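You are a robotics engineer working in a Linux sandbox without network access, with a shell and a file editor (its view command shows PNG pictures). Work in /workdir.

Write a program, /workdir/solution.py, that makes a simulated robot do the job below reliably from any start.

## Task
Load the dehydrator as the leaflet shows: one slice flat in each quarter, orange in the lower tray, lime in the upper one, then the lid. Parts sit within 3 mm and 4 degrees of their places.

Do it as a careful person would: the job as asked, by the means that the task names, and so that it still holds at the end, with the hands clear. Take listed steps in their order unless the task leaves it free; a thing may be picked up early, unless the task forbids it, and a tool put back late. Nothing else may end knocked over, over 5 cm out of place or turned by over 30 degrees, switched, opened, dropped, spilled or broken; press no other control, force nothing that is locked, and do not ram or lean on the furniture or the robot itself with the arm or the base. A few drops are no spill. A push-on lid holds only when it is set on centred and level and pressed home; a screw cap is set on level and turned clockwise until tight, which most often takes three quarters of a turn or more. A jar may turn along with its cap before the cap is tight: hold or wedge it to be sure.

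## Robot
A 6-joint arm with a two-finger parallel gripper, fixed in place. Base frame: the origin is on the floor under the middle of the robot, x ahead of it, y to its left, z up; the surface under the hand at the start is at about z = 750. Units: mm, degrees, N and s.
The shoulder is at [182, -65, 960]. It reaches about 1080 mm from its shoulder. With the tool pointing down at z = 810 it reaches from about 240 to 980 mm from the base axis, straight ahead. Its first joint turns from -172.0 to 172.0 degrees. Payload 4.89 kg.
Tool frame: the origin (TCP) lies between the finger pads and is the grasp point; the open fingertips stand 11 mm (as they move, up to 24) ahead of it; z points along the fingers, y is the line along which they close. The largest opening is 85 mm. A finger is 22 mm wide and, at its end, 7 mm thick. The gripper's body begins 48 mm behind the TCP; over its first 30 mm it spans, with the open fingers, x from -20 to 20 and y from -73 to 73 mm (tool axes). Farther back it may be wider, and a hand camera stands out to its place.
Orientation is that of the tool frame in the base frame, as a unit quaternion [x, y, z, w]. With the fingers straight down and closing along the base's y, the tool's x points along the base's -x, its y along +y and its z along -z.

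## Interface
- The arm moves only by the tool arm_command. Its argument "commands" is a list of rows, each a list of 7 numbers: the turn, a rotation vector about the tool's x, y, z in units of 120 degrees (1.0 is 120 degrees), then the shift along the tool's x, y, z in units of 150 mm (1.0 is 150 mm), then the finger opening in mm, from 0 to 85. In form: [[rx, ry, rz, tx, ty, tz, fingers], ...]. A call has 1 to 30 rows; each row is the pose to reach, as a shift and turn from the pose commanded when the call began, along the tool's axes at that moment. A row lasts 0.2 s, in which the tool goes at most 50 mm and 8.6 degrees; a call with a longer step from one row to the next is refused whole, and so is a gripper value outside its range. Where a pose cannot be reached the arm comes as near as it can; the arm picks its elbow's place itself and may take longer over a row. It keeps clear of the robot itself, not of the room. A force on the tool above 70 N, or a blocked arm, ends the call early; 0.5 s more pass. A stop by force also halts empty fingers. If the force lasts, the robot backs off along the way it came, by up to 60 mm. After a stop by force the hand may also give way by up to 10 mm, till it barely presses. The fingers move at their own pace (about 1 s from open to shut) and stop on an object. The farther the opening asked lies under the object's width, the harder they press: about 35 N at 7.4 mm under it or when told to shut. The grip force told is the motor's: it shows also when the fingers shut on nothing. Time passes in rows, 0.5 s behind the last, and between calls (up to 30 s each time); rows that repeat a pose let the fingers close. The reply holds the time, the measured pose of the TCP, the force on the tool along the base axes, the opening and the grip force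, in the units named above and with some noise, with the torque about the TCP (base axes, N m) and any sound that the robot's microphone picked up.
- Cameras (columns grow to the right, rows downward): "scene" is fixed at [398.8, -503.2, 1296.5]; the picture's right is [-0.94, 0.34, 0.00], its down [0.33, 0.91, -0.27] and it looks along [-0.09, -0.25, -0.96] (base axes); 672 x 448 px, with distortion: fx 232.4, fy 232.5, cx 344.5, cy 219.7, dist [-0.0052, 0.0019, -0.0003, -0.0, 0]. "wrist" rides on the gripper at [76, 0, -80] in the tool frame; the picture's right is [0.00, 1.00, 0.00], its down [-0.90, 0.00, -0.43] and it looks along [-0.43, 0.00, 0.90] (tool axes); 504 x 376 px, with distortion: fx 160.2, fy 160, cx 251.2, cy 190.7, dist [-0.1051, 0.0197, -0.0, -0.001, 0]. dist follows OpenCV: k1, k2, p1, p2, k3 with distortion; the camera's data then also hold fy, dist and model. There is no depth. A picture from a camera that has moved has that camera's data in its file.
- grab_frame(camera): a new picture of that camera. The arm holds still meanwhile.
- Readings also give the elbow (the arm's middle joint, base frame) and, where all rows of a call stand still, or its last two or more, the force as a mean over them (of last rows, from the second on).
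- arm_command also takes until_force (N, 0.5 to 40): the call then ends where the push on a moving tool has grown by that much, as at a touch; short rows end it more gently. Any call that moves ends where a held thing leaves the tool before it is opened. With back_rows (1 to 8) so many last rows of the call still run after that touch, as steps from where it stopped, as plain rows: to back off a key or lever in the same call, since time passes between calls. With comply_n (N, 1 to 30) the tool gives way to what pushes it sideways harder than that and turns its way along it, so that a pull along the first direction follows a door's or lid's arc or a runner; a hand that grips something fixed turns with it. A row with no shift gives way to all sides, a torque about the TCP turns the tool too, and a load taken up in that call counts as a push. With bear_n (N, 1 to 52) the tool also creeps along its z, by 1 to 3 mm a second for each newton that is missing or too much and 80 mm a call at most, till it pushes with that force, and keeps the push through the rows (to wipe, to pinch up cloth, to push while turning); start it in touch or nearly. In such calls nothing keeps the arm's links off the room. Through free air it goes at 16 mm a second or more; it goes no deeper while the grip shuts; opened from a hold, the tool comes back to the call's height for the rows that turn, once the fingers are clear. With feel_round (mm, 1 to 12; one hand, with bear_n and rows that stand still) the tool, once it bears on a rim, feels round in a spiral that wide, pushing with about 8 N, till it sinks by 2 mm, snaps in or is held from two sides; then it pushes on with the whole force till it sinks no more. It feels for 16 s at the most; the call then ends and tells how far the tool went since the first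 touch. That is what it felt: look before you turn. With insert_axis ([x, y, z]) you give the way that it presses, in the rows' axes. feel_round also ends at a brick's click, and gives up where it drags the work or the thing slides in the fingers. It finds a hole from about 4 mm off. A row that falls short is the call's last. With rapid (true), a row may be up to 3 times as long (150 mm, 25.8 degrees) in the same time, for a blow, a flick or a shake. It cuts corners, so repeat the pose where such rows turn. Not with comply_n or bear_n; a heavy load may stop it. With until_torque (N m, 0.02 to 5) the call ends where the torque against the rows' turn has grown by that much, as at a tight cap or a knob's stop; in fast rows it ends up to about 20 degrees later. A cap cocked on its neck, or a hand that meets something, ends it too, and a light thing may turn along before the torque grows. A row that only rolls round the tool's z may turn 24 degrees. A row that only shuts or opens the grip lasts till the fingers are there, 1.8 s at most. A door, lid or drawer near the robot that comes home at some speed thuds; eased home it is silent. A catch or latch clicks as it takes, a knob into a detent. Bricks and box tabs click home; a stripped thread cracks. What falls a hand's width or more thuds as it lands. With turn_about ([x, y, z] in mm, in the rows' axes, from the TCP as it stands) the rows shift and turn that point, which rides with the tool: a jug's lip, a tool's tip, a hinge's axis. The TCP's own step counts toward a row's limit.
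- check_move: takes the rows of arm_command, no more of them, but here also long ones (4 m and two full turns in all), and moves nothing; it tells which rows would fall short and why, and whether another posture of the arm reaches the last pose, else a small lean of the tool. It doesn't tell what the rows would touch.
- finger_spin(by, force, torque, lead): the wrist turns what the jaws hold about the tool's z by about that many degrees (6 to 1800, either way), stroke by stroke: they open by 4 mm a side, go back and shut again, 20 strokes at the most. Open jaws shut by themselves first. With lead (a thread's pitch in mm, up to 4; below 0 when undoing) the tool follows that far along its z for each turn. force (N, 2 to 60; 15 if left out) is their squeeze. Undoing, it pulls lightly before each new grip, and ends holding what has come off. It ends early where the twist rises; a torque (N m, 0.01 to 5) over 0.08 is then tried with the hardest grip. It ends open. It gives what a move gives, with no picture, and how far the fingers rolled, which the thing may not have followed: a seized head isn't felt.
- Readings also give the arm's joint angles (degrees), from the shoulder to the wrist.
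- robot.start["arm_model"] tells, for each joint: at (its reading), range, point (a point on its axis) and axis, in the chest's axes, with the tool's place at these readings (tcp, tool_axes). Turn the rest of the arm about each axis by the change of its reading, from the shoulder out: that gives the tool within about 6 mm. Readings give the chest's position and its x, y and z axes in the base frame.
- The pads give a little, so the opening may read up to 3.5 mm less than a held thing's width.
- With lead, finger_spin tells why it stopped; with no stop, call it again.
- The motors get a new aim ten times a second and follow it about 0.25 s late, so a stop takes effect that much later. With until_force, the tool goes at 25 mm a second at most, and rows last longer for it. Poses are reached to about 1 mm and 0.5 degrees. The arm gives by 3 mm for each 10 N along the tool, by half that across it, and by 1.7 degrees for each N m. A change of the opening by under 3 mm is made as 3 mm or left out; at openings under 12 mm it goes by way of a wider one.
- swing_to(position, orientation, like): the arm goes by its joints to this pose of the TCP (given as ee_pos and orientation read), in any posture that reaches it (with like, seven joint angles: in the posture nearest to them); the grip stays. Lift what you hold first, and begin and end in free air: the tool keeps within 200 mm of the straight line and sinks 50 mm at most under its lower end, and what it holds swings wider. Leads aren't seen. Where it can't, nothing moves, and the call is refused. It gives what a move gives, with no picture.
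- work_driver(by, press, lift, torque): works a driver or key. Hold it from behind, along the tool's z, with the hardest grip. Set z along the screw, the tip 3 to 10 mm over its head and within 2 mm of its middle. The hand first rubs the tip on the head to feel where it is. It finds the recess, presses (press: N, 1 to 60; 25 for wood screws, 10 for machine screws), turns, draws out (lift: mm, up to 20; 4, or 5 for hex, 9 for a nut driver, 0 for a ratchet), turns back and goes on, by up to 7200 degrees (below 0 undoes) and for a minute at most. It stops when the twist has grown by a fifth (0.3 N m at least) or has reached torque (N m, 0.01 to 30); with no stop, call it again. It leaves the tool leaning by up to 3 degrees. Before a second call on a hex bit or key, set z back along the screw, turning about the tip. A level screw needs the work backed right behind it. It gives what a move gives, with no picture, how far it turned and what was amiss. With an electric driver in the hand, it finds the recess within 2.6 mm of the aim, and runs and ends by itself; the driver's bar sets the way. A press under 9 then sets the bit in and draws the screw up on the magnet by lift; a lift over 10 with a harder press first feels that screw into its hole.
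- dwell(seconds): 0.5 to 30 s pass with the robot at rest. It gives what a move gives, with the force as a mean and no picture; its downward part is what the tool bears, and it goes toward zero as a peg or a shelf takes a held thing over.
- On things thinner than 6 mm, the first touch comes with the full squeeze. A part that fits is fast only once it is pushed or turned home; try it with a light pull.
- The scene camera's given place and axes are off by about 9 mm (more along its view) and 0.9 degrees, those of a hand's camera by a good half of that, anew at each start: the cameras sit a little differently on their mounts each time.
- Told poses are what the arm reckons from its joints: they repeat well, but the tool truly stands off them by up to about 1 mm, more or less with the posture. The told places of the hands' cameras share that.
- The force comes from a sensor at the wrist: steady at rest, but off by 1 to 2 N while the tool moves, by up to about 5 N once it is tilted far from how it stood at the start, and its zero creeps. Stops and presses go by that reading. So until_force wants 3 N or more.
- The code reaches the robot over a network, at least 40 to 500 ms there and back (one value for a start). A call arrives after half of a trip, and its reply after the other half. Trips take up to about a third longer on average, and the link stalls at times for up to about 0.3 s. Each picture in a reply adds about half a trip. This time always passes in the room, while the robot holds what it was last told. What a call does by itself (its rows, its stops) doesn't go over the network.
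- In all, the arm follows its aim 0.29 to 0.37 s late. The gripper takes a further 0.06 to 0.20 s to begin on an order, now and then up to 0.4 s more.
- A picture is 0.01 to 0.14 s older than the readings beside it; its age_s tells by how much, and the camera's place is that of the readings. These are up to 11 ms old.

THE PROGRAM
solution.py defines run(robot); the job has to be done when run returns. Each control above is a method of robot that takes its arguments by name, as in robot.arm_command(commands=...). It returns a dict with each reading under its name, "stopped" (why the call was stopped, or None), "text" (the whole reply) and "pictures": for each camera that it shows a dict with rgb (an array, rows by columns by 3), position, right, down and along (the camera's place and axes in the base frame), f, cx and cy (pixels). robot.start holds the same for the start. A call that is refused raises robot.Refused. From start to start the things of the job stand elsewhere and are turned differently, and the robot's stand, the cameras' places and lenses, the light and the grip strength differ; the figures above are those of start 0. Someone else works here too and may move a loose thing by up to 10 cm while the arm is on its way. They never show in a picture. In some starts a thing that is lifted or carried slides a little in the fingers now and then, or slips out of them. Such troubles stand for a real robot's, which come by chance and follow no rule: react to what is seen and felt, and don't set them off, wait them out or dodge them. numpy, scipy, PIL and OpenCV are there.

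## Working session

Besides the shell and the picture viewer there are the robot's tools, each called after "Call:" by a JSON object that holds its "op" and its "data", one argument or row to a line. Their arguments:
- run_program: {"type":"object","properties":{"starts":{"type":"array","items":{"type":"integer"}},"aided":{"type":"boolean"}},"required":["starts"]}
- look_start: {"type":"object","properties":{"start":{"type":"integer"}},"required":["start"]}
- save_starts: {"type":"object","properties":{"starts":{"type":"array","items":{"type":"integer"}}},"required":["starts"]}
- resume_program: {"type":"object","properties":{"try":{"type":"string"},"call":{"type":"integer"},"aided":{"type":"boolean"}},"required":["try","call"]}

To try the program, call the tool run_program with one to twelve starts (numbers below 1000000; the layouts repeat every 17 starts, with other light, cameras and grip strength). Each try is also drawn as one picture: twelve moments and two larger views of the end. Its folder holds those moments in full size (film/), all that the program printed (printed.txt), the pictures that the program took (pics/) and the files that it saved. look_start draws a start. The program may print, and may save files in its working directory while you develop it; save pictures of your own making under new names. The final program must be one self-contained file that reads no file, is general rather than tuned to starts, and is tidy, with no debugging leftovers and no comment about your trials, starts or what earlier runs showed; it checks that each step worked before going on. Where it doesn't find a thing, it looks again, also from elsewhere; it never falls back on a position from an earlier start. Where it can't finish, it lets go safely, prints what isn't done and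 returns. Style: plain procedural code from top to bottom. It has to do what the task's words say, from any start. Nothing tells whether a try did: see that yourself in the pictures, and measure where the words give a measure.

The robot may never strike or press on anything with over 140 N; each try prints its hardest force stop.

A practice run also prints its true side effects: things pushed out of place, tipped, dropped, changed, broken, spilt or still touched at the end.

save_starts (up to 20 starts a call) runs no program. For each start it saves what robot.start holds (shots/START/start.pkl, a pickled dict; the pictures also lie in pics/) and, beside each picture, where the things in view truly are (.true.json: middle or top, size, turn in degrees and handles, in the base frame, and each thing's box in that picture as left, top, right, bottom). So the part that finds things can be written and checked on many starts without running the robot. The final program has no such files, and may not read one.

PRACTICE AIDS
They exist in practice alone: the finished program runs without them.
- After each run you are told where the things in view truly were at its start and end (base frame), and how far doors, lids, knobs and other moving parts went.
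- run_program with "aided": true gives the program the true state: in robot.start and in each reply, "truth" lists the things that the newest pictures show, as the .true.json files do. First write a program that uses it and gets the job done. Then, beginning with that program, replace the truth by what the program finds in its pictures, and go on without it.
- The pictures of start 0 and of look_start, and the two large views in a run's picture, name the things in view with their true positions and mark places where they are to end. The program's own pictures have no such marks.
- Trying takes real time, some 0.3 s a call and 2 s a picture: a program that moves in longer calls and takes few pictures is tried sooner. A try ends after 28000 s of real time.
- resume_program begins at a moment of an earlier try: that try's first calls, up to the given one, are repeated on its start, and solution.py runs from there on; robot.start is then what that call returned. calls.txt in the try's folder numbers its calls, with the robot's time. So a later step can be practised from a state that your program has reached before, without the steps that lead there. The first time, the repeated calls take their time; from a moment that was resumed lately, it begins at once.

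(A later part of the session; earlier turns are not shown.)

```bash
cd /workdir/dev && cat p3_arm.py
```

```text
# ---------------------------------------------------------------- the arm

def note(job, reply):
    """Take over the readings of a reply."""
    job.hand = np.eye(4)
    job.hand[:3, :3] = Rotation.from_quat(reply["orientation"]).as_matrix()
    job.hand[:3, 3] = reply["ee_pos"]
    job.width, job.squeeze = reply["gripper_width"], reply["grip_force"]


def arm_sizes(start):
    """The lengths that decide what the arm reaches, from its model."""
    model = start["arm_model"]
    points, axes = np.array(model["point"]), np.array(model["axis"])
    upper, fore = (np.linalg.norm(np.cross(points[j] - points[i], axes[1])) for i, j in ((1, 3), (3, 4)))
    return SimpleNamespace(shoulder=points[0] + start["chest position"], upper=upper, fore=fore,
                           sideways=(points[6] - points[0]) @ axes[1],
                           wrist=(points[5] - points[6]) @ axes[5],
                           tool=(model["tcp"] - points[5]) @ axes[6])


def posture(job, T):
    """For a tool pose: the arm's spare reach (mm), and the angles of its first, second and last joints."""
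    arm = job.arm
    centre = T[:3, 3] - arm.tool * T[:3, 2] - arm.shoulder
    swing = np.arctan2(centre[1], centre[0]) - np.arcsin(min(1.0, arm.sideways / np.hypot(*centre[:2])))
    hinge = np.cross([-np.sin(swing), np.cos(swing), 0], T[:3, 2])
    hinge /= np.linalg.norm(hinge) + 1e-9
    wrist = centre + arm.wrist * hinge
    out = wrist @ [np.cos(swing), np.sin(swing), 0]
    span = np.hypot(out, wrist[2])
    bend = np.arccos(np.clip((arm.upper ** 2 + span ** 2 - arm.fore ** 2) / (2 * arm.upper * span), -1, 1))
    return SimpleNamespace(spare=arm.upper + arm.fore - span, swing=np.degrees(swing),
                           pitch=np.degrees(np.arctan2(out, wrist[2]) - bend),
                           roll=np.degrees(np.arctan2(-hinge @ T[:3, 1], hinge @ T[:3, 0])))


def leeway(job, T):
    """About how far (mm) a tool pose is from the end of the reach, of the wrist's roll, and from the robot's mast."""
    arm = posture(job, T)
    mast = -105.5 - 0.42 * max(0.0, arm.pitch - 21)
    return min(arm.spare - 9, 165 - abs(arm.roll), 7 * (arm.swing - mast))


def reachable(job, T):
    return leeway(job, T) > 0


def twist(job, A, B):
    """The turn about the vertical from tool pose A to B that keeps the last joint in its range."""
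    a, b = posture(job, A), posture(job, B)
    return (b.swing - a.swing + 180) % 360 - 180 - (b.roll - a.roll)


def pointing_down(yaw, lean=0.0):
    """The tool with its camera towards yaw, and its fingers leaning that way by lean."""
    return level(0, 0, 0, yaw) @ pose(turn=(180, 0, 0)) @ pose(turn=(0, lean, 0))


def shifted(T, position):
    return pose(position - T[:3, 3]) @ T


def path(job, A, B, step):
    """Tool poses on the straight line from A to B, at most step mm and 8 degrees apart."""
    turn = twist(job, A, B)
    rest = turn_between(A, level(0, 0, 0, -turn) @ B)
    shift = B[:3, 3] - A[:3, 3]
    count = int(max(np.linalg.norm(shift) / step, (abs(turn) + np.linalg.norm(rest)) / 8)) + 1
    return [shifted(level(0, 0, 0, turn * share) @ A @ pose(turn=rest * share), A[:3, 3] + shift * share)
            for share in np.arange(1, count + 1) / count]


def holds(job):
    return job.squeeze > 1.2 and abs(job.width - GRIP_WIDTH[job.held.kind]) < 5


def move(job, goal, step=45.0, feel=None):
    """Move the tool straight to a pose. With feel (N) it stops at a touch, and tells whether it did."""
    for _ in range(6):
        poses = path(job, job.hand, goal, step)
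        rows = [[*turn_between(job.hand, T) / 120, *(T[:3, 3] - job.hand[:3, 3]) @ job.hand[:3, :3] / 150, job.opening]
                for T in poses[:21]]
        reply = job.robot.arm_command(commands=np.array(rows).tolist(), **({"until_force": feel} if feel else {}))
        note(job, reply)
        if job.held and not holds(job):
            raise Trouble(f"the {job.held.kind} slipped out of the fingers")
        if reply["stopped"] and feel:
            return True
        if reply["stopped"]:
            raise Trouble(f"the arm was stopped: {reply['stopped']}")
        if len(rows) == len(poses) and np.linalg.norm(goal[:3, 3] - job.hand[:3, 3]) < 4:
            return False
    raise Trouble("the arm did not reach its aim")


def set_fingers(job, opening):
    job.opening = float(opening)
    note(job, job.robot.arm_command(commands=[[0.0] * 6 + [job.opening]] * 2))


def safe_height(job):
    """Everything on the worktop lies well below this."""
    return max([job.table + HEIGHT["base"]]
               + [thing.pose[2, 3] + HEIGHT[thing.kind] + 80 * np.sin(np.radians(tilt_of(thing.pose)))
                  for thing in job.stack + job.loose]) + 18


def lifted(job, T, load=None):
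    """The tool pose above T at which the fingertips, and a thing held at load, are at a safe height."""
    lowest = apply(T, [[x, 0, 24] for x in (-11, 11)])[:, 2].min()
    if load:
        half = GRIP_WIDTH[load.kind] / 2 if load.kind in SLICES else 80
        corners = [[x, y, 0] for x in (-half, half) for y in (-half, half)]
        lowest = min(lowest, apply(T @ load.pose, corners)[:, 2].min())
    return raised(T, max(0.0, safe_height(job) - lowest))


def travel(job, goal):
    """Go up, across and to a place above the goal, clear of the things and of the leaflet behind the base."""
    step = 25.0 if job.held else 45.0
    start, end = lifted(job, job.hand, job.held), lifted(job, goal, job.held)
    if start[2, 3] > job.hand[2, 3] + 5:
        move(job, start, step)
    stops = [start, end]
    for T in (start, end):
        behind = (T[:3, 3] - job.stack[0].pose[:3, 3]) @ job.inwards - 45 if job.stack else 0
        if behind > 10 and apart(start, end) > 200:
            stops.insert(-1, pose(-behind * job.inwards) @ T)
    front = np.r_[(job.middle[:3, 3] - 130 * job.inwards)[:2], max(start[2, 3], end[2, 3])]
    routes = [stops, [start, shifted(start, front), end], [start, shifted(end, front), end],
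              [start, shifted(start, front), shifted(end, front), end]]

    def ease(route):
        least = min(leeway(job, T) for A, B in zip(route, route[1:]) for T in path(job, A, B, 45))
        return min(least, leeway(job, start) - 1, -3)

    for T in max(routes, key=ease)[1:]:
        move(job, T, step)


def take_view(job):
    """A picture from the hand's camera, without the gripper in it."""
    view = make_view(job.robot.grab_frame(camera="wrist")["pictures"]["wrist"], job.mount)
    for half, outline in hand_pieces(job.width):
        hide(view, apply(job.hand, prism(half, outline)))
    return view


def look_down(job, T, distance, shift=(0, 0, 0), heading=None):
    """Take a picture with the camera this far above T and, as far as reach allows, towards heading."""
    heading = yaw_of(job.hand) if heading is None else heading
    options = []
    for lean in (0, 8, 16, 24, 32, 40, 48):
        for turn in range(-180, 180, 15):
            H = pointing_down(heading + turn, lean)
            ahead = 0.7 * distance * np.tan(np.radians(6 - lean)) * level(0, 0, 0, heading + turn)[:3, 0]
            H[:3, 3] = T[:3, 3] + [0, 0, distance] + shift + ahead - H[:3, :3] @ CAMERA_IN_TOOL
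            H = lifted(job, H)
            strays_out = apart(H, job.middle) > max(350.0, apart(T, job.middle)) and distance < 250
            if reachable(job, H) and not strays_out:
                options.append((lean + 0.3 * abs(turn), H))
    if not options:
        raise Trouble("a place that has to be looked at is out of reach")
    job.opening = 85.0
    travel(job, min(options, key=lambda option: option[0])[1])
    if job.width < 83:
        set_fingers(job, 85)
    return take_view(job)


# ---------------------------------------------------------------- choosing a grip

def blocks(thing):
    """A thing as upright blocks: pose, half sizes, corner radius and height."""
    T = thing.pose
    if thing.kind in SLICES:
        return [(T, (0, 0), GRIP_WIDTH[thing.kind] / 2, 6)]
    if thing.kind == "base":
        return [(T, (81, 81), 4, BASE_FLOOR + 2)]
    if thing.kind == "lid":
        return [(T, (80, 80), 0, 9), (T, (0, 0), 16, 30)]
    walls = [(T @ level(0, 0, 0, yaw) @ level(78.5, 0, 0), (1.5, 80), 0, 30) for yaw in (0, 90, 180, 270)]
    return walls + [(T, (0, 0), 15, 24.5), (T, (77, 1.5), 0, 12), (T, (1.5, 77), 0, 12)]


def hand_points(opening):
    """Points on the hand, and the room that each should be given."""
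    camera = [CAMERA_IN_TOOL + [x, y, z] for x in (-22, 0, 22) for y in (-24, 0, 24) for z in (-30, 14)]
    body = [circles([42], z, 16)[0] for z in (-66, -90, -120, -150)]
    pieces = hand_pieces(opening)
    pieces += [(10, [(y, -72), (y, -100)]) for y in (-68, 68)]
    points = np.vstack([prism(half, outline, 4) for half, outline in pieces] + [camera] + body)
    return points, np.clip(0.2 * (finger_reach(opening) - 25 - points[:, 2]), 0, 7)


def clearance(T, hand, obstacles):
    """The least room (mm) that the hand has when it comes down to T."""
    points, margins = apply(T, hand[0]), hand[1]
    least = 50.0
    for B, half, radius, top in obstacles:
        local = (points - B[:3, 3]) @ B[:3, :3]
        outside = abs(local[:, :2]) - half
        beside = np.linalg.norm(outside.clip(0), axis=1) + outside.max(1).clip(max=0) - radius
        least = min(least, np.maximum(beside - margins, 2 * (local[:, 2] - top - margins)).min())
    return least


def grip_on(kind, yaw, lean):
    """The tool's pose in a thing's frame: on the hub above the ribs, on the knob, or on a slice's rind."""
    G = pointing_down(yaw, lean)
    corner = {"tray": 13.5, "lid": 11.0}.get(kind, -2.0)  # height of the fingertips' lowest corner
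    off_centre = np.clip(0.3 * lean, -6, 6)
    tip = corner + (11 - abs(off_centre)) * np.sin(np.radians(abs(lean)))
    G[:3, 3] = [0, 0, tip] - G[:3, :3] @ [-off_centre, 0, finger_reach(GRIP_WIDTH[kind])]
    return G


def grip_options(job, kind, T, lean, opening, obstacles, yaws):
    """(cost, yaw, tool pose) of the grips that reach a thing at T and touch nothing else."""
    hand = hand_points(opening)
    near = [block for block in obstacles if apart(block[0], T) < 270]
    options = []
    for yaw in yaws:
        G = grip_on(kind, yaw, lean)
        H = T @ G
        load = SimpleNamespace(kind=kind, pose=np.linalg.inv(G))
        if reachable(job, H) and reachable(job, lifted(job, H, load)):
            room = clearance(H, hand, near)
            if room > 0.3:
                options.append((12 * max(0.0, 4 - room), yaw, H))
    return options


def obstacles_besides(job, thing):
    return [block for other in job.stack + job.loose if other is not thing for block in blocks(other)]


def place_for(job, kind, target, yaw, lean, grip, obstacles):
    """(cost, tool pose) of the best way to set a thing, gripped from tool pose grip, down on its target."""
    yaws = np.arange(0, 360, 15) if kind in SLICES else yaw + np.arange(0, 360, 90)
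    options = grip_options(job, kind, target, lean, release_opening(kind), obstacles, yaws)
    return min(((cost + 0.05 * abs(twist(job, grip, H)), H) for cost, _, H in options),
               key=lambda option: option[0], default=None)


def release_opening(kind):
    return GRIP_WIDTH[kind] + (4.5 if kind in SLICES else 12)


def plan(job, thing, target):
    """Choose how to grip a thing so that it can be taken from where it is and set down on its target."""
    kind = thing.kind
    obstacles = obstacles_besides(job, thing)
    row = job.rows.get(kind)
    best = None
    for lean in (0, 6, 12, 18, 24, 30, 36, 42, -8, -16, -24, -32):
        for spare in (12, 6) if kind in SLICES else (18,):
            toll = abs(lean) * (1.5 if lean < 0 else 1) + (10 if spare == 6 else 0)
            if (best and best.cost < toll) or (kind in SLICES and abs(lean) > 30):
                continue
            opening = GRIP_WIDTH[kind] + spare
            picks = []
            for cost, yaw, H in grip_options(job, kind, thing.pose, lean, opening, obstacles, range(0, 360, 5)):
                cost += toll + 0.03 * abs(twist(job, job.hand, H)) + 0.04 * abs(posture(job, H).roll - 100)
                if row is not None:  # across the rack the fingers pass beside its rails
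                    cost += min(8.0, 20 * abs(H[:3, 1] @ row))
                picks.append((cost, yaw, H))
            for cost, yaw, H in sorted(picks, key=lambda option: option[0])[:3 if kind in SLICES else 20]:
                place = place_for(job, kind, target, yaw, lean, H, obstacles)
                if place and (not best or cost + place[0] < best.cost):
                    best = SimpleNamespace(cost=cost + place[0], pick=H, place=place[1], opening=opening)
    if not best:
        raise Trouble(f"the fingers cannot get at the {kind}")
    return best
```

```bash
cd /workdir/dev && cat p4_job.py; cat tail_dev.py
```

```text
# ---------------------------------------------------------------- looking round

def long_way(things):
    """The horizontal direction in which these things are spread out most."""
    places = np.array([thing.pose[:3, 3] * [1, 1, 0] for thing in things])
    return np.linalg.svd(places - places.mean(0))[2][0]


def in_range(job, T):
    return 300 < np.linalg.norm(T[:2, 3] - job.arm.shoulder[:2]) < 1120


def first_glance(job):
    """Find the work area in the first pictures. Its things stand in a row; inwards points across that row."""
    trays = []
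    for picture in job.robot.start["pictures"].values():
        seen = glimpse(make_view(picture), ("tray",), job.hand, 1000, job.table)
        trays += [tray for tray in seen[:2]
                  if in_range(job, tray.pose) and all(apart(tray.pose, other.pose) > 120 for other in trays)]
    trays = sorted(trays, key=lambda tray: -tray.quality)[:2]
    middle = np.mean([tray.pose[:2, 3] for tray in trays], 0) if trays else job.hand[:2, 3]
    outwards = np.r_[middle, 0] / np.linalg.norm(middle)
    across = np.cross(long_way(trays), [0, 0, 1]) if len(trays) > 1 else outwards
    job.middle = level(*(middle if trays else 750 * outwards[:2]), job.table)
    job.inwards = across * np.sign(across @ outwards) if abs(across @ outwards) > 0.5 else outwards


def facing_robot(job):
    return np.degrees(np.arctan2(-job.inwards[1], -job.inwards[0]))


def on_stack(job, thing):
    return bool(job.stack) and apart(thing.pose, job.stack[0].pose) < (85 if thing.kind in SLICES else 160)


def survey(job, attempt):
    """Look over the worktop, each attempt from another place, and renew the list of loose things."""
    side, distance, turn = [(0, 350, 0), (250, 300, 0), (-250, 300, 0), (0, 270, -60),
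                            (480, 330, 0), (-480, 330, -30)][attempt % 6]
    T = pose(side * np.cross(job.inwards, [0, 0, 1]) - 30 * job.inwards) @ job.middle
    T[:2, 3] *= min(1.0, 830 / np.hypot(*T[:2, 3]))
    view = look_down(job, T, distance, heading=facing_robot(job) + turn)
    seen = [thing for thing in glimpse(view, ("tray", "lid", "base") + SLICES, T, 600, job.table)
            if in_range(job, thing.pose) and not on_stack(job, thing)]
    for thing in seen:
        remember(job, thing)
    for kind in SLICES:
        row = [thing for thing in seen if thing.kind == kind]
        if len(row) >= 3:
            job.rows[kind] = long_way(row[:4])
    return seen


def remember(job, thing):
    """Put a thing on the list of loose things, in place of what was thought to be there."""
    room = 20 if thing.kind in SLICES else 100
    job.loose = [other for other in job.loose
                 if (other.kind in SLICES) != (thing.kind in SLICES) or apart(other.pose, thing.pose) > room]
    job.loose.append(thing)


def forget(job, thing):
    job.loose = [other for other in job.loose if other is not thing]


def top_of(kind, T):
    return raised(level(*T[:3, 3]), HEIGHT[kind])


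def floors(job, thing):
    """The heights at which a slice can lie flat at its place."""
    if on_stack(job, thing) and len(job.stack) > 1:
        return [job.stack[-1].pose[2, 3] + TRAY_FLOOR]
    return [job.table + RACK_HEIGHT, job.table, job.table + TRAY_FLOOR]


def second_look(job, thing):
    """Measure a slice's height and tilt with one more picture from the side."""
    first = thing.marks[0].view
    towards = job.stack[0].pose[:3, 3] - (0 if on_stack(job, thing) else 400) * job.inwards
    aside = (towards - thing.pose[:3, 3]) * [1, 1, 0]
    views = [first, look_down(job, top_of(thing.kind, thing.pose), 160, 100 * aside / np.linalg.norm(aside))]
    thing = fit(views, thing.kind, thing.pose, rise=10, tilt=15, windows=(5.0, 3.0, 2.0, 2.0))
    floor = min(floors(job, thing), key=lambda z: abs(z - thing.pose[2, 3]))
    if abs(floor - thing.pose[2, 3]) < 3 and tilt_of(thing.pose) < 5:
        thing.pose = level(*fit([first], thing.kind, level(*thing.pose[:2, 3], floor)).pose[:2, 3], floor)
    return thing


def examine(job, guess):
    """Look closely where a thing is thought to be. Gives the nearest one of its kind, measured, or None."""
    kind, inside = guess.kind, on_stack(job, guess)
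    forget(job, guess)
    for _ in range(3):
        view = look_down(job, top_of(kind, guess.pose), 170 if kind in SLICES else 190)
        if kind in SLICES:
            found = spot(view, kind, guess.pose, 20 if inside else 125, floors(job, guess)[:2], 5, rise=3, tilt=8)
            found = [thing for thing in found if inside or has_colour(view, thing) and not on_stack(job, thing)]
        else:
            heights = guess.pose[2, 3] + np.array([0] if job.stack else [-12, -6, 0, 6, 12])
            found = spot(view, kind, guess.pose, 125, heights, rise=10, tilt=5)
        if not found:
            return None
        for other in found:
            remember(job, other)
        thing = min(found, key=lambda other: apart(other.pose, guess.pose))
        forget(job, thing)
        if apart(thing.pose, guess.pose) < 30:
            break
        guess = thing
    if kind in SLICES:
        thing = second_look(job, thing)
    elif tilt_of(thing.pose) < 1:
        thing.pose = level(*thing.pose[:3, 3], yaw_of(thing.pose))
    if not is_there(thing):
        return None
    remember(job, thing)
    return thing


def find(job, kind, rank):
    """A loose thing of this kind, measured closely; the one that ranks lowest is tried first."""
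    for attempt in range(7):
        for _ in range(5):
            guesses = [thing for thing in job.loose if thing.kind == kind]
            thing = guesses and examine(job, min(guesses, key=rank))
            if thing:
                return thing
        survey(job, attempt)
    raise Trouble(f"no {kind} was found")


def feel_table(job, base):
    """The worktop's height, from a light touch on the base's floor."""
    probes = [level(*base.pose[:2, 3], safe_height(job) + 24) @ pointing_down(yaw_of(job.hand), lean)
              for lean in (0, 10, 20)]
    job.opening = 0.0
    travel(job, next((T for T in probes if reachable(job, T)), probes[0]))
    set_fingers(job, 0)
    if not move(job, raised(job.hand, -55), 3.0, feel=4):
        raise Trouble("the base's floor was not felt")
    return apply(job.hand, [[x, 0, finger_reach(0)] for x in (-11, 11)])[:, 2].min() - BASE_FLOOR


def calibrate(job):
    """Find the base, feel its height, and learn from several views of it how the camera sits on the hand."""
    base = find(job, "base", lambda thing: -thing.quality)
    table, fits = None, []
    for turn, distance, side in ((45, 150, 0), (0, 190, 90), (0, 190, -90), (-45, 270, 0), (-100, 130, 0),
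                                 (-170, 190, 0)):
        shift = apply(level(0, 0, 0, facing_robot(job)), (0, side, 0))
        view = look_down(job, top_of("base", base.pose), distance, shift, facing_robot(job) + turn)
        found = spot(view, "base", base.pose, 25, base.pose[2, 3] + np.array([-5, 0, 5]), 1, rise=10, tilt=2)
        fits += found[:1]
        if found and table is None and turn <= -100:
            table = feel_table(job, found[0])
    if len(fits) < 5 or table is None:
        raise Trouble("the base was not seen from all sides")

    marks = [thing.marks[0] for thing in fits]
    frames = [level(*base.pose[:2, 3], table, yaw_of(base.pose) + quarter_turns(base.pose, thing.pose))
              for thing in fits]

    def errors(x):
        return [misfit(m, pose((x[6], x[7], 0)) @ frame @ level(0, 0, 0, x[8]), 0, m.view.told @ pose(x[:3], x[3:6]))
                for m, frame in zip(marks, frames)]

    x = np.zeros(9)
    for _ in range(2):
        x = solve(lambda x: np.concatenate(errors(x)), [10, 10, 10, 1, 1, 1, 30, 30, 5], x)
    if max(np.median(abs(part)) for part in errors(x)) > 0.7:
        raise Trouble("the views of the base do not agree")
    job.mount, job.table = pose(x[:3], x[3:6]), table
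    base.pose = level(*base.pose[:2, 3] + x[6:8], table, yaw_of(base.pose) + x[8])
    job.stack, job.loose, job.middle = [base], [], base.pose


def quarter_turns(A, B):
    """The multiple of 90 degrees that best turns A into B."""
    return 90 * np.round((yaw_of(B) - yaw_of(A)) / 90)


def upright_like(T, model):
    """T made level, at the height of model and turned like it but for less than 45 degrees."""
    return level(*T[:2, 3], model[2, 3], yaw_of(T) - quarter_turns(model, T))


# ---------------------------------------------------------------- the stack

def seat(job):
    """Where the next tray or the lid belongs: on the top part, and as near the base's axis as that allows."""
    base, top = job.stack[0].pose, job.stack[-1]
    x, y = (base[:2, 3] + top.pose[:2, 3]) / 2
    yaw = (yaw_of(base) + yaw_of(top.pose) - quarter_turns(base, top.pose)) / 2
    return level(x, y, top.pose[2, 3] + HEIGHT[top.kind] - NESTING, yaw)


def is_seated(job, thing):
    target = seat(job)
    turn = yaw_of(np.linalg.inv(target) @ upright_like(thing.pose, target))
    return (apart(thing.pose, target) < 2.5 and abs(turn) < 2 and tilt_of(thing.pose) < 1
            and abs(thing.pose[2, 3] - target[2, 3]) < 2.5)


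def quarters(job):
    """The places of the slices in the top tray."""
    floor = raised(seat(job), TRAY_FLOOR + NESTING - HEIGHT["tray"])
    return [floor @ level(x, y, 0) for x in (-QUARTER, QUARTER) for y in (-QUARTER, QUARTER)]


def follow_stack(job, seen):
    """Take over where the top of the stack is seen to be."""
    top = job.stack[-1].pose
    motion = upright_like(seen, top) @ np.linalg.inv(top)
    for thing in job.stack + job.placed:
        thing.pose = motion @ thing.pose


def check_stack(job):
    """Look at the top of the stack, and follow it if it has been moved. Gives the view."""
    top = job.stack[-1]
    where = top.pose
    for turn, distance in ((0, 185), (0, 185), (40, 300), (0, 185), (-40, 330), (0, 185)):
        view = look_down(job, top_of(top.kind, where), distance, heading=yaw_of(job.hand) + turn)
        found = [thing for thing in [fit([view], top.kind, where)] if thing.quality > 0.7]
        found = found or spot(view, top.kind, where, distance * 0.7, [top.pose[2, 3]])
        if found and apart(found[0].pose, where) < 30 and distance < 200:
            follow_stack(job, found[0].pose)
            return view
        where = found[0].pose if found else where
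    raise Trouble("the dehydrator was not found again")


def check_slices(job, kind):
    """Look into the top tray. Gives the quarters that still lack a slice, and the slices that lie wrong."""
    view = check_stack(job)
    places, hidden = quarters(job), covered(view, job.stack[-1].pose)
    job.placed, strays = [], []
    while len(hidden) >= 3:
        distances = np.linalg.norm(hidden[:, None] - hidden, axis=2)
        middle = hidden[distances[(distances < 16).sum(1).argmax()] < 24].mean(0)
        guess = SimpleNamespace(kind=kind, pose=level(*middle[:2], places[0][2, 3]))
        found = spot(view, kind, guess.pose, 15, [guess.pose[2, 3]], 1, rise=0.5, tilt=0.5)
        if found and any(apart(found[0].pose, T) < 2.0 for T in places):
            job.placed.append(found[0])
        else:
            strays.append(found[0] if found else guess)
        hidden = hidden[np.linalg.norm(hidden - middle, axis=1) > 24]
    job.loose = [thing for thing in job.loose if not on_stack(job, thing)] + strays
    return [T for T in places if all(apart(T, thing.pose) > 5 for thing in job.placed)], strays


# ---------------------------------------------------------------- taking and setting down

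def pick(job, thing, grip):
    kind = thing.kind
    job.opening = grip.opening
    travel(job, grip.pick)
    if abs(job.width - grip.opening) > 1.5:
        set_fingers(job, grip.opening)
    move(job, raised(grip.pick, 28))
    again = fit([take_view(job)], kind, thing.pose, rise=0.3, tilt=0.5)
    if not is_there(again) or apart(again.pose, thing.pose) > 3:
        raise Trouble(f"the {kind} is no longer where it was")

    # The fingertips advance as they close, so feel first whether there is room for that.
    advance = finger_reach(GRIP_WIDTH[kind]) - finger_reach(job.width) + 0.4
    move(job, raised(grip.pick, -advance), 4.0, feel=4)
    short = job.hand[2, 3] + advance - grip.pick[2, 3]
    if short > 4.5:
        raise Trouble(f"the fingers met something on their way to the {kind}")
    move(job, raised(grip.pick, max(0.0, short)))
    set_fingers(job, GRIP_WIDTH[kind] - 3 if kind in SLICES else 0)
    job.held = SimpleNamespace(kind=kind, pose=np.linalg.inv(job.hand) @ thing.pose, origin=job.hand)
    forget(job, thing)
    if not holds(job):
        raise Trouble(f"the fingers missed the {kind}")
    move(job, raised(job.hand, 12), 4.0)


def see_in_hand(job, view):
    """Measure how the held thing sits in the fingers."""
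    held = job.held
    guess = job.hand @ held.pose
    freedom = dict(rise=0.5, tilt=6) if held.kind in SLICES else dict(rise=5, tilt=5)
    thing = fit([view], held.kind, guess, **freedom)
    if thing.quality < 0.7:
        guesses = [T for dz in (0, -4) for _, T in scan(view, held.kind, raised(guess, dz), 15, 1.0, 1)]
        fits = [fit([view], held.kind, T @ level(0, 0, 0, quarter_turns(T, guess)), **freedom) for T in guesses]
        thing = max(fits + [thing], key=lambda other: other.quality)
    if thing.quality < 0.5:
        raise Trouble(f"the {held.kind} is not seen in the fingers")
    held.pose = np.linalg.inv(job.hand) @ thing.pose


def hand_for(job, target, planned):
    """The tool pose, near the planned one, that puts the held thing on its target."""
    if job.held.kind in SLICES:
        return pose(target[:3, 3] + [0, 0, 3] - apply(planned @ job.held.pose, (0, 0, 3))) @ planned
    turn = quarter_turns(target, planned @ job.held.pose)
    return target @ level(0, 0, 0, turn) @ np.linalg.inv(job.held.pose)


def put_slice(job, target, planned):
    """Set the held slice down; it and the tray are measured in the same picture."""
    travel(job, hand_for(job, target, planned))
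    view, top = take_view(job), job.stack[-1].pose
    for tray in spot(view, "tray", top, 110, [top[2, 3]], 1, rise=1.5):
        if apart(tray.pose, top) > 4:
            raise Trouble("the dehydrator is no longer where it was")
        seen = tray.pose @ level(0, 0, 0, quarter_turns(tray.pose, top))
        view.camera = top @ np.linalg.inv(seen) @ view.camera
    see_in_hand(job, view)
    H = hand_for(job, target, planned)
    move(job, raised(H, 30), 10.0)
    if not move(job, raised(H, -4), 3.0, feel=4) or job.hand[2, 3] > H[2, 3] + 5:
        raise Trouble(f"the {job.held.kind} did not come to rest at its place")
    release(job)


def put_part(job, target, planned):
    """Lower the held tray or lid into the rim; where it lands on the rim, try a little to each side."""
    travel(job, hand_for(job, target, planned))
    for x, y in ((0, 0), (1.5, 1.5), (-1.5, -1.5), (1.5, -1.5), (-1.5, 1.5)):
        see_in_hand(job, take_view(job))
        H = hand_for(job, target @ level(x, y, 0), planned)
        move(job, raised(H, 10), 10.0)
        if not move(job, raised(H, -4), 1.5, feel=4):
            break
        if job.hand[2, 3] < H[2, 3] + 2.3:
            return release(job)
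        move(job, raised(job.hand, 6), 3.0)
    raise Trouble(f"the {job.held.kind} did not come to rest in the rim")


def release(job):
    kind, job.held = job.held.kind, None
    set_fingers(job, release_opening(kind))
    move(job, raised(job.hand, 28), 7.0)


def let_go(job):
    """After trouble: set back what is still held, and bring the open hand up."""
    held = job.held
    if held and holds(job):
        try:
            travel(job, held.origin)
            move(job, raised(held.origin, -10), 4.0, feel=4)
        except Trouble as trouble:
            print(f"While setting it back, {trouble}.")
    if held:
        where = (job.hand @ held.pose)[:2, 3]
        job.loose.append(SimpleNamespace(kind=held.kind, pose=level(*where, job.table), quality=1.0))
        job.held = None
        set_fingers(job, release_opening(held.kind))
    move(job, lifted(job, job.hand), 15.0)


# ---------------------------------------------------------------- the job

def add_part(job, kind):
    """Put a tray or the lid on the stack, and see that it sits in the rim below."""
    oranges = [thing.pose[:3, 3] for thing in job.loose if thing.kind == "orange"] or [job.middle[:3, 3]]
    near_oranges = pose(np.median(oranges, 0))
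    if not any(thing.kind == kind and on_stack(job, thing) for thing in job.loose):
        check_stack(job)
    thing = find(job, kind, lambda other: (not on_stack(job, other), apart(other.pose, near_oranges)))
    if not is_seated(job, thing):
        grip = plan(job, thing, seat(job))
        pick(job, thing, grip)
        put_part(job, seat(job), grip.place)
        thing = examine(job, SimpleNamespace(kind=kind, pose=seat(job)))
    if not thing or not is_seated(job, thing):
        raise Trouble(f"the {kind} does not sit in the rim")
    forget(job, thing)
    thing.pose = upright_like(thing.pose, seat(job))
    job.stack.append(thing)
    job.placed = []


def fill_tray(job, kind):
    """Lay slices into the top tray until each quarter is seen to have one at its place."""
    for _ in range(9):
        free, strays = check_slices(job, kind)
        if not free:
            return
        if strays:
            thing = examine(job, strays[0])
            if not thing:
                raise Trouble("something in the tray could not be made out")
            target = min(free, key=lambda T: apart(T, thing.pose))
        else:
            thing = find(job, kind, lambda other: -apart(other.pose, job.stack[0].pose))
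            target = max(free, key=lambda T: np.hypot(*T[:2, 3]))
        grip = plan(job, thing, target)
        pick(job, thing, grip)
        put_slice(job, target, grip.place)
    raise Trouble(f"the {kind} slices do not all lie at their places")


def run(robot):
    job = SimpleNamespace(robot=robot, arm=arm_sizes(robot.start), opening=85.0, held=None, mount=np.eye(4),
                          table=TABLE_GUESS, loose=[], stack=[], placed=[], rows={})
    note(job, robot.start)
    first_glance(job)
    steps = [("finding the base", calibrate, ()),
             ("finding the parts", survey, (0,)),
             ("the lower tray", add_part, ("tray",)),
             ("the orange slices", fill_tray, ("orange",)),
             ("the upper tray", add_part, ("tray",)),
             ("the lime slices", fill_tray, ("lime",)),
             ("the lid", add_part, ("lid",))]
    for number, (name, step, arguments) in enumerate(steps):
        for _ in range(4):
            try:
                step(job, *arguments)
                break
            except (Trouble, robot.Refused) as trouble:
                print(f"At {name}: {trouble}.")
                try:
                    let_go(job)
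                except (Trouble, robot.Refused) as trouble:
                    print(f"While drawing back: {trouble}.")
        else:
            print("Not done:", ", ".join(name for name, _, _ in steps[number:]))
            return
    print("The dehydrator is loaded.")


# ======== dev logging (not part of the final program)
import pickle as _pk, time as _time, traceback as _tb
_LOG = open('log.txt', 'w'); _VIEWS = []; _TRUTH = {}; _N = [0, 0.0]
def _f(T): return f"({T[0,3]:.1f},{T[1,3]:.1f},{T[2,3]:.1f} y{yaw_of(T):.1f} t{tilt_of(T):.1f})"
def _s(a):
    if isinstance(a, np.ndarray) and a.shape == (4, 4): return _f(a)
    if isinstance(a, SimpleNamespace):
        if hasattr(a, 'kind'): return f"{a.kind}{_f(a.pose)}q{getattr(a,'quality',0):.2f}"
        if hasattr(a, 'pick'): return f"cost {a.cost:.1f} pick {_f(a.pick)} place {_f(a.place)} open {a.opening}"
        if hasattr(a, 'picture'): return f"view{getattr(a,'n','')}"
        return ''
    if isinstance(a, (list, tuple)): return '[' + ' '.join(_s(x) for x in a) + ']'
    if isinstance(a, float): return f'{a:.1f}'
    return '' if callable(a) else str(a)
def _log(*a): print(f'[{_N[0]} {_N[1]:.0f}s]', *a, file=_LOG, flush=True)
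def _wrap(name):
    f = globals()[name]
    def g(*a, **k):
        try: r = f(*a, **k)
        except Trouble as e:
            _log(name, _s(a[1:]), 'TROUBLE', e); raise
        extra = ''
        if name == 'move': extra = f'at {_f(a[0].hand)} w{a[0].width} F{a[0].squeeze}' + (' feel' if k.get('feel') else '')
        if name == 'calibrate': extra = f'mount {np.round(a[0].mount[:3,3],1)} {np.round(turn_between(np.eye(4), a[0].mount),2)} table {a[0].table:.1f} {_s(a[0].stack)}'
        if name == 'see_in_hand': extra = a[0].held.kind + _f(a[0].hand @ a[0].held.pose) + ' in hand ' + str(np.round(a[0].held.pose[:3, 3], 1))
        if name in ('check_stack', 'check_slices'): extra = _s(a[0].stack) + _s(a[0].placed)
        if name == 'take_view':
            r.n = len(_VIEWS); job = a[0]
            _VIEWS.append(dict(picture=r.picture, mount=job.mount, hand=job.hand, width=job.width, truth=_TRUTH.get('last'), call=_N[0], held=job.held and (job.held.kind, job.held.pose)))
        _log(name, _s(a[1:]), '->', _s(r), extra); return r
    globals()[name] = g
for _n in 'move take_view survey examine find calibrate check_stack check_slices plan see_in_hand spot add_part fill_tray let_go set_fingers second_look follow_stack put_part put_slice pick'.split(): _wrap(_n)
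_run = run
class _Proxy:
    def __init__(s, r): s.r = r; s.start = r.start; s.Refused = r.Refused
    def __getattr__(s, n):
        def g(**k):
            r = getattr(s.r, n)(**k); _N[0] += 1; _N[1] = r.get('clock', _N[1])
            if r.get('stopped') and 'changed by as much' not in r['stopped']: _log('STOPPED', r['stopped'])
            snd = [l for l in r['text'].split('\n') if 'sound' in l.lower() or 'heard' in l.lower()]
            if snd: _log('SOUND', snd)
            if n == 'grab_frame' and 'truth' in r:
                _TRUTH['last'] = r['truth']
                now = [(t['name'].replace('dehydrator ', '').replace('drying ', '').replace(' slice', '').replace('draining ', ''), *[int(v) for v in t['centre']], int(t.get('yaw', 0)), t.get('tilt')) for t in r['truth'] if 'yaw' in t and any(k in t['name'] for k in ('dehyd', 'tray', 'slice', 'rack', 'leaflet'))]
                new = [t for t in now if t not in _TRUTH.setdefault('seen', set())]
                _TRUTH['seen'] |= set(now)
                if new: _log('TRUTH', new)
            return r
        return g
def _summary():
    pass
def run(robot):
    t0 = _time.process_time()
    try: _run(_Proxy(robot))
    except Exception: _log(_tb.format_exc()); raise
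    finally:
        _pk.dump(_VIEWS, open('views.pkl', 'wb')); _summary(); _log('cpu', _time.process_time() - t0); _LOG.close()
```

Call:
{"op": "run_program", "data": {
  "starts": [1,2,4,5,6,9,11,13,14],
  "aided": true
}}

```text
start 1: the program ran to its end; ended at 458 s after 277 calls; force stops 0; side effects: none; picture: runs/013_start1/film.png
truly, at the start (base frame, mm): dehydrator base middle [415.0, -719.0, 781.0], turned 174.0 degrees; drying tray middle [640.0, -704.0, 765.0], turned -171.0 degrees; orange slice middle [686.0, -535.0, 767.0], turned 176.0 degrees; orange slice middle [622.0, -531.0, 767.0], turned -144.0 degrees; orange slice middle [557.0, -527.0, 767.0], turned -104.0 degrees; orange slice middle [492.0, -523.0, 767.0], turned -64.0 degrees; drying tray middle [209.0, -694.0, 765.0], turned -180.0 degrees; lime slice middle [382.0, -568.0, 767.0], turned 177.0 degrees; lime slice middle [317.0, -565.0, 767.0], turned -143.0 degrees; lime slice middle [252.0, -562.0, 767.0], turned -103.0 degrees; lime slice middle [187.0, -558.0, 767.0], turned -63.0 degrees; dehydrator lid middle [4.0, -657.0, 765.0], turned 111.0 degrees; draining rack middle [285.0, -563.0, 757.0], turned 177.0 degrees
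truly, at the end (base frame, mm): dehydrator base middle [415.0, -719.0, 781.0], turned 174.0 degrees; dehydrator lid middle [415.0, -721.0, 872.0], turned 84.0 degrees; draining rack middle [285.0, -563.0, 757.0], turned 177.0 degrees; leaflet middle [370.0, -934.0, 883.0], turned 178.0 degrees; draining rack middle [589.0, -529.0, 757.0], turned 176.0 degrees
The dehydrator is loaded.

start 2: the program ran to its end; ended at 432 s after 284 calls; force stops 0; side effects: none; picture: runs/013_start2/film.png
truly, at the start (base frame, mm): dehydrator base middle [424.0, -723.0, 781.0], turned 2.0 degrees; drying tray middle [658.0, -698.0, 765.0], turned -174.0 degrees; orange slice middle [651.0, -542.0, 767.0], turned 175.0 degrees; orange slice middle [587.0, -536.0, 767.0], turned -145.0 degrees; orange slice middle [522.0, -530.0, 767.0], turned -105.0 degrees; orange slice middle [457.0, -524.0, 767.0], turned -65.0 degrees; drying tray middle [212.0, -721.0, 765.0], turned 173.0 degrees; lime slice middle [328.0, -582.0, 767.0], turned 176.0 degrees; lime slice middle [263.0, -577.0, 767.0], turned -144.0 degrees; lime slice middle [198.0, -572.0, 767.0], turned -104.0 degrees; lime slice middle [134.0, -567.0, 767.0], turned -64.0 degrees; dehydrator lid middle [-36.0, -612.0, 765.0], turned -71.0 degrees; draining rack middle [231.0, -575.0, 757.0], turned 176.0 degrees
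truly, at the end (base frame, mm): dehydrator base middle [424.0, -723.0, 781.0], turned 2.0 degrees; drying tray middle [423.0, -722.0, 822.0], turned -178.0 degrees; drying tray middle [423.0, -722.0, 847.0], turned -178.0 degrees; dehydrator lid middle [424.0, -723.0, 872.0], turned -88.0 degrees; leaflet middle [449.0, -941.0, 883.0], turned -177.0 degrees; draining rack middle [554.0, -533.0, 757.0], turned 175.0 degrees; draining rack middle [231.0, -575.0, 757.0], turned 176.0 degrees
At the lower tray: the tray slipped out of the fingers.
At the lower tray: the tray is no longer where it was.
The dehydrator is loaded.

start 4: the program ran to its end; ended at 370 s after 257 calls; force stops 0; side effects: none; picture: runs/013_start4/film.png
truly, at the start (base frame, mm): dehydrator base middle [407.0, -724.0, 781.0], turned -179.0 degrees; drying tray middle [609.0, -744.0, 765.0], turned 178.0 degrees; orange slice middle [718.0, -572.0, 767.0], turned -180.0 degrees; orange slice middle [653.0, -572.0, 767.0], turned -140.0 degrees; orange slice middle [588.0, -572.0, 767.0], turned -100.0 degrees; orange slice middle [523.0, -572.0, 767.0], turned -60.0 degrees; drying tray middle [186.0, -724.0, 765.0], turned -175.0 degrees; lime slice middle [418.0, -585.0, 767.0], turned 169.0 degrees; lime slice middle [355.0, -572.0, 767.0], turned -151.0 degrees; lime slice middle [291.0, -560.0, 767.0], turned -111.0 degrees; lime slice middle [227.0, -547.0, 767.0], turned -71.0 degrees; dehydrator lid middle [-13.0, -744.0, 765.0], turned 93.0 degrees; draining rack middle [323.0, -566.0, 757.0], turned 169.0 degrees
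truly, at the end (base frame, mm): dehydrator base middle [407.0, -724.0, 781.0], turned -179.0 degrees; drying tray middle [407.0, -725.0, 822.0], turned -179.0 degrees; drying tray middle [406.0, -726.0, 847.0], turned -179.0 degrees; dehydrator lid middle [406.0, -726.0, 872.0], turned 91.0 degrees; draining rack middle [323.0, -567.0, 757.0], turned 169.0 degrees; leaflet middle [441.0, -941.0, 883.0], turned -179.0 degrees; draining rack middle [620.0, -572.0, 757.0], turned -180.0 degrees
The dehydrator is loaded.

start 5: the program ran to its end; ended at 472 s after 300 calls; force stops 0; side effects: none; picture: runs/013_start5/film.png
truly, at the start (base frame, mm): dehydrator base middle [416.0, -728.0, 781.0], turned -179.0 degrees; drying tray middle [618.0, -723.0, 765.0], turned -178.0 degrees; orange slice middle [714.0, -539.0, 767.0], turned -174.0 degrees; orange slice middle [649.0, -546.0, 767.0], turned -134.0 degrees; orange slice middle [585.0, -552.0, 767.0], turned -94.0 degrees; orange slice middle [520.0, -559.0, 767.0], turned -54.0 degrees; drying tray middle [225.0, -720.0, 765.0], turned 180.0 degrees; lime slice middle [333.0, -586.0, 767.0], turned 170.0 degrees; lime slice middle [269.0, -575.0, 767.0], turned -150.0 degrees; lime slice middle [205.0, -564.0, 767.0], turned -110.0 degrees; lime slice middle [141.0, -553.0, 767.0], turned -70.0 degrees; dehydrator lid middle [-16.0, -797.0, 765.0], turned 66.0 degrees; draining rack middle [617.0, -549.0, 757.0], turned -174.0 degrees
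truly, at the end (base frame, mm): dehydrator base middle [416.0, -728.0, 781.0], turned -179.0 degrees; dehydrator lid middle [415.0, -729.0, 872.0], turned 91.0 degrees; leaflet middle [395.0, -939.0, 883.0], turned 178.0 degrees; draining rack middle [237.0, -570.0, 757.0], turned 170.0 degrees; draining rack middle [617.0, -549.0, 757.0], turned -174.0 degrees
At the orange slices: the dehydrator is no longer where it was.
At the orange slices: the dehydrator is no longer where it was.
The dehydrator is loaded.

start 6: the program ran to its end; ended at 424 s after 287 calls; force stops 0; side effects: none; picture: runs/013_start6/film.png
truly, at the start (base frame, mm): dehydrator base middle [436.0, -715.0, 781.0], turned 178.0 degrees; drying tray middle [640.0, -722.0, 765.0], turned 178.0 degrees; orange slice middle [649.0, -548.0, 767.0], turned -172.0 degrees; orange slice middle [585.0, -557.0, 767.0], turned -132.0 degrees; orange slice middle [521.0, -566.0, 767.0], turned -92.0 degrees; orange slice middle [456.0, -575.0, 767.0], turned -52.0 degrees; drying tray middle [238.0, -695.0, 765.0], turned -172.0 degrees; lime slice middle [361.0, -559.0, 767.0], turned 180.0 degrees; lime slice middle [296.0, -559.0, 767.0], turned -140.0 degrees; lime slice middle [231.0, -559.0, 767.0], turned -100.0 degrees; lime slice middle [166.0, -559.0, 767.0], turned -60.0 degrees; dehydrator lid middle [5.0, -641.0, 765.0], turned 55.0 degrees; draining rack middle [263.0, -559.0, 757.0], turned 180.0 degrees; draining rack middle [553.0, -562.0, 757.0], turned -172.0 degrees
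truly, at the end (base frame, mm): dehydrator base middle [436.0, -715.0, 781.0], turned 178.0 degrees; drying tray middle [437.0, -716.0, 822.0], turned 178.0 degrees; drying tray middle [437.0, -717.0, 847.0], turned 178.0 degrees; dehydrator lid middle [437.0, -717.0, 872.0], turned 88.0 degrees; leaflet middle [393.0, -931.0, 883.0], turned -179.0 degrees; draining rack middle [263.0, -559.0, 757.0], turned 180.0 degrees; draining rack middle [553.0, -562.0, 757.0], turned -172.0 degrees
The dehydrator is loaded.

start 9: the program ran to its end; ended at 406 s after 256 calls; force stops 0; side effects: none; picture: runs/013_start9/film.png
truly, at the start (base frame, mm): dehydrator base middle [432.0, -725.0, 781.0], turned -178.0 degrees; drying tray middle [640.0, -731.0, 765.0], turned -83.0 degrees; orange slice middle [715.0, -582.0, 767.0], turned 171.0 degrees; orange slice middle [650.0, -572.0, 767.0], turned -149.0 degrees; orange slice middle [586.0, -562.0, 767.0], turned -109.0 degrees; orange slice middle [522.0, -552.0, 767.0], turned -69.0 degrees; drying tray middle [218.0, -720.0, 765.0], turned -167.0 degrees; lime slice middle [377.0, -575.0, 767.0], turned 175.0 degrees; lime slice middle [312.0, -569.0, 767.0], turned -145.0 degrees; lime slice middle [247.0, -564.0, 767.0], turned -105.0 degrees; lime slice middle [182.0, -558.0, 767.0], turned -65.0 degrees; dehydrator lid middle [-28.0, -675.0, 765.0], turned 140.0 degrees; draining rack middle [279.0, -567.0, 757.0], turned 175.0 degrees; draining rack middle [618.0, -567.0, 757.0], turned 171.0 degrees
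truly, at the end (base frame, mm): dehydrator base middle [432.0, -725.0, 781.0], turned -178.0 degrees; drying tray middle [431.0, -726.0, 822.0], turned -88.0 degrees; drying tray middle [431.0, -727.0, 847.0], turned -178.0 degrees; dehydrator lid middle [431.0, -727.0, 872.0], turned -178.0 degrees; leaflet middle [420.0, -941.0, 883.0], turned 180.0 degrees; draining rack middle [280.0, -567.0, 757.0], turned 175.0 degrees; draining rack middle [618.0, -567.0, 757.0], turned 171.0 degrees
The dehydrator is loaded.

start 11: the program ran to its end; ended at 514 s after 259 calls; force stops 0; side effects: none; picture: runs/013_start11/film.png
truly, at the start (base frame, mm): dehydrator base middle [361.0, -721.0, 781.0], turned 176.0 degrees; drying tray middle [580.0, -721.0, 765.0], turned 167.0 degrees; orange slice middle [597.0, -575.0, 767.0], turned 167.0 degrees; orange slice middle [533.0, -559.0, 767.0], turned -153.0 degrees; orange slice middle [470.0, -544.0, 767.0], turned -113.0 degrees; orange slice middle [407.0, -529.0, 767.0], turned -73.0 degrees; drying tray middle [175.0, -720.0, 765.0], turned 180.0 degrees; lime slice middle [277.0, -542.0, 767.0], turned -175.0 degrees; lime slice middle [213.0, -547.0, 767.0], turned -135.0 degrees; lime slice middle [148.0, -553.0, 767.0], turned -95.0 degrees; lime slice middle [83.0, -559.0, 767.0], turned -55.0 degrees; dehydrator lid middle [-21.0, -745.0, 765.0], turned 101.0 degrees; draining rack middle [502.0, -552.0, 757.0], turned 167.0 degrees
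truly, at the end (base frame, mm): dehydrator base middle [361.0, -721.0, 781.0], turned 176.0 degrees; drying tray middle [361.0, -722.0, 822.0], turned 176.0 degrees; drying tray middle [360.0, -722.0, 847.0], turned 176.0 degrees; dehydrator lid middle [360.0, -723.0, 872.0], turned 86.0 degrees; leaflet middle [389.0, -939.0, 883.0], turned 179.0 degrees; draining rack middle [180.0, -550.0, 757.0], turned -175.0 degrees; draining rack middle [502.0, -552.0, 757.0], turned 167.0 degrees
The dehydrator is loaded.

start 13: the program ran to its end; ended at 380 s after 261 calls; force stops 0; side effects: none; picture: runs/013_start13/film.png
truly, at the start (base frame, mm): dehydrator base middle [372.0, -683.0, 781.0], turned -176.0 degrees; drying tray middle [590.0, -673.0, 765.0], turned -180.0 degrees; orange slice middle [656.0, -483.0, 767.0], turned -164.0 degrees; orange slice middle [593.0, -501.0, 767.0], turned -124.0 degrees; orange slice middle [531.0, -519.0, 767.0], turned -84.0 degrees; orange slice middle [468.0, -537.0, 767.0], turned -44.0 degrees; drying tray middle [180.0, -637.0, 765.0], turned 177.0 degrees; lime slice middle [274.0, -506.0, 767.0], turned 172.0 degrees; lime slice middle [210.0, -497.0, 767.0], turned -148.0 degrees; lime slice middle [145.0, -488.0, 767.0], turned -108.0 degrees; lime slice middle [81.0, -479.0, 767.0], turned -68.0 degrees; dehydrator lid middle [-64.0, -763.0, 765.0], turned -38.0 degrees; draining rack middle [178.0, -493.0, 757.0], turned 172.0 degrees
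truly, at the end (base frame, mm): dehydrator base middle [372.0, -683.0, 781.0], turned -176.0 degrees; drying tray middle [371.0, -685.0, 822.0], turned -176.0 degrees; drying tray middle [371.0, -685.0, 847.0], turned -176.0 degrees; dehydrator lid middle [370.0, -686.0, 872.0], turned 4.0 degrees; leaflet middle [370.0, -891.0, 883.0], turned 180.0 degrees; draining rack middle [178.0, -493.0, 757.0], turned 172.0 degrees; draining rack middle [562.0, -510.0, 757.0], turned -164.0 degrees
The dehydrator is loaded.

start 14: the program ran to its end; ended at 436 s after 257 calls; force stops 0; side effects: none; picture: runs/013_start14/film.png
truly, at the start (base frame, mm): dehydrator base middle [432.0, -723.0, 781.0], turned -6.0 degrees; drying tray middle [712.0, -685.0, 765.0], turned -94.0 degrees; orange slice middle [659.0, -526.0, 767.0], turned -172.0 degrees; orange slice middle [595.0, -534.0, 767.0], turned -132.0 degrees; orange slice middle [531.0, -543.0, 767.0], turned -92.0 degrees; orange slice middle [466.0, -552.0, 767.0], turned -52.0 degrees; drying tray middle [229.0, -737.0, 765.0], turned -173.0 degrees; lime slice middle [374.0, -571.0, 767.0], turned 179.0 degrees; lime slice middle [309.0, -570.0, 767.0], turned -141.0 degrees; lime slice middle [244.0, -569.0, 767.0], turned -101.0 degrees; lime slice middle [179.0, -567.0, 767.0], turned -61.0 degrees; dehydrator lid middle [0.0, -633.0, 765.0], turned -54.0 degrees; draining rack middle [277.0, -569.0, 757.0], turned 179.0 degrees
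truly, at the end (base frame, mm): dehydrator base middle [432.0, -723.0, 781.0], turned -6.0 degrees; dehydrator lid middle [432.0, -722.0, 872.0], turned -96.0 degrees; leaflet middle [420.0, -941.0, 883.0], turned 180.0 degrees; draining rack middle [277.0, -569.0, 757.0], turned 179.0 degrees; draining rack middle [563.0, -539.0, 757.0], turned -172.0 degrees
The dehydrator is loaded.
```

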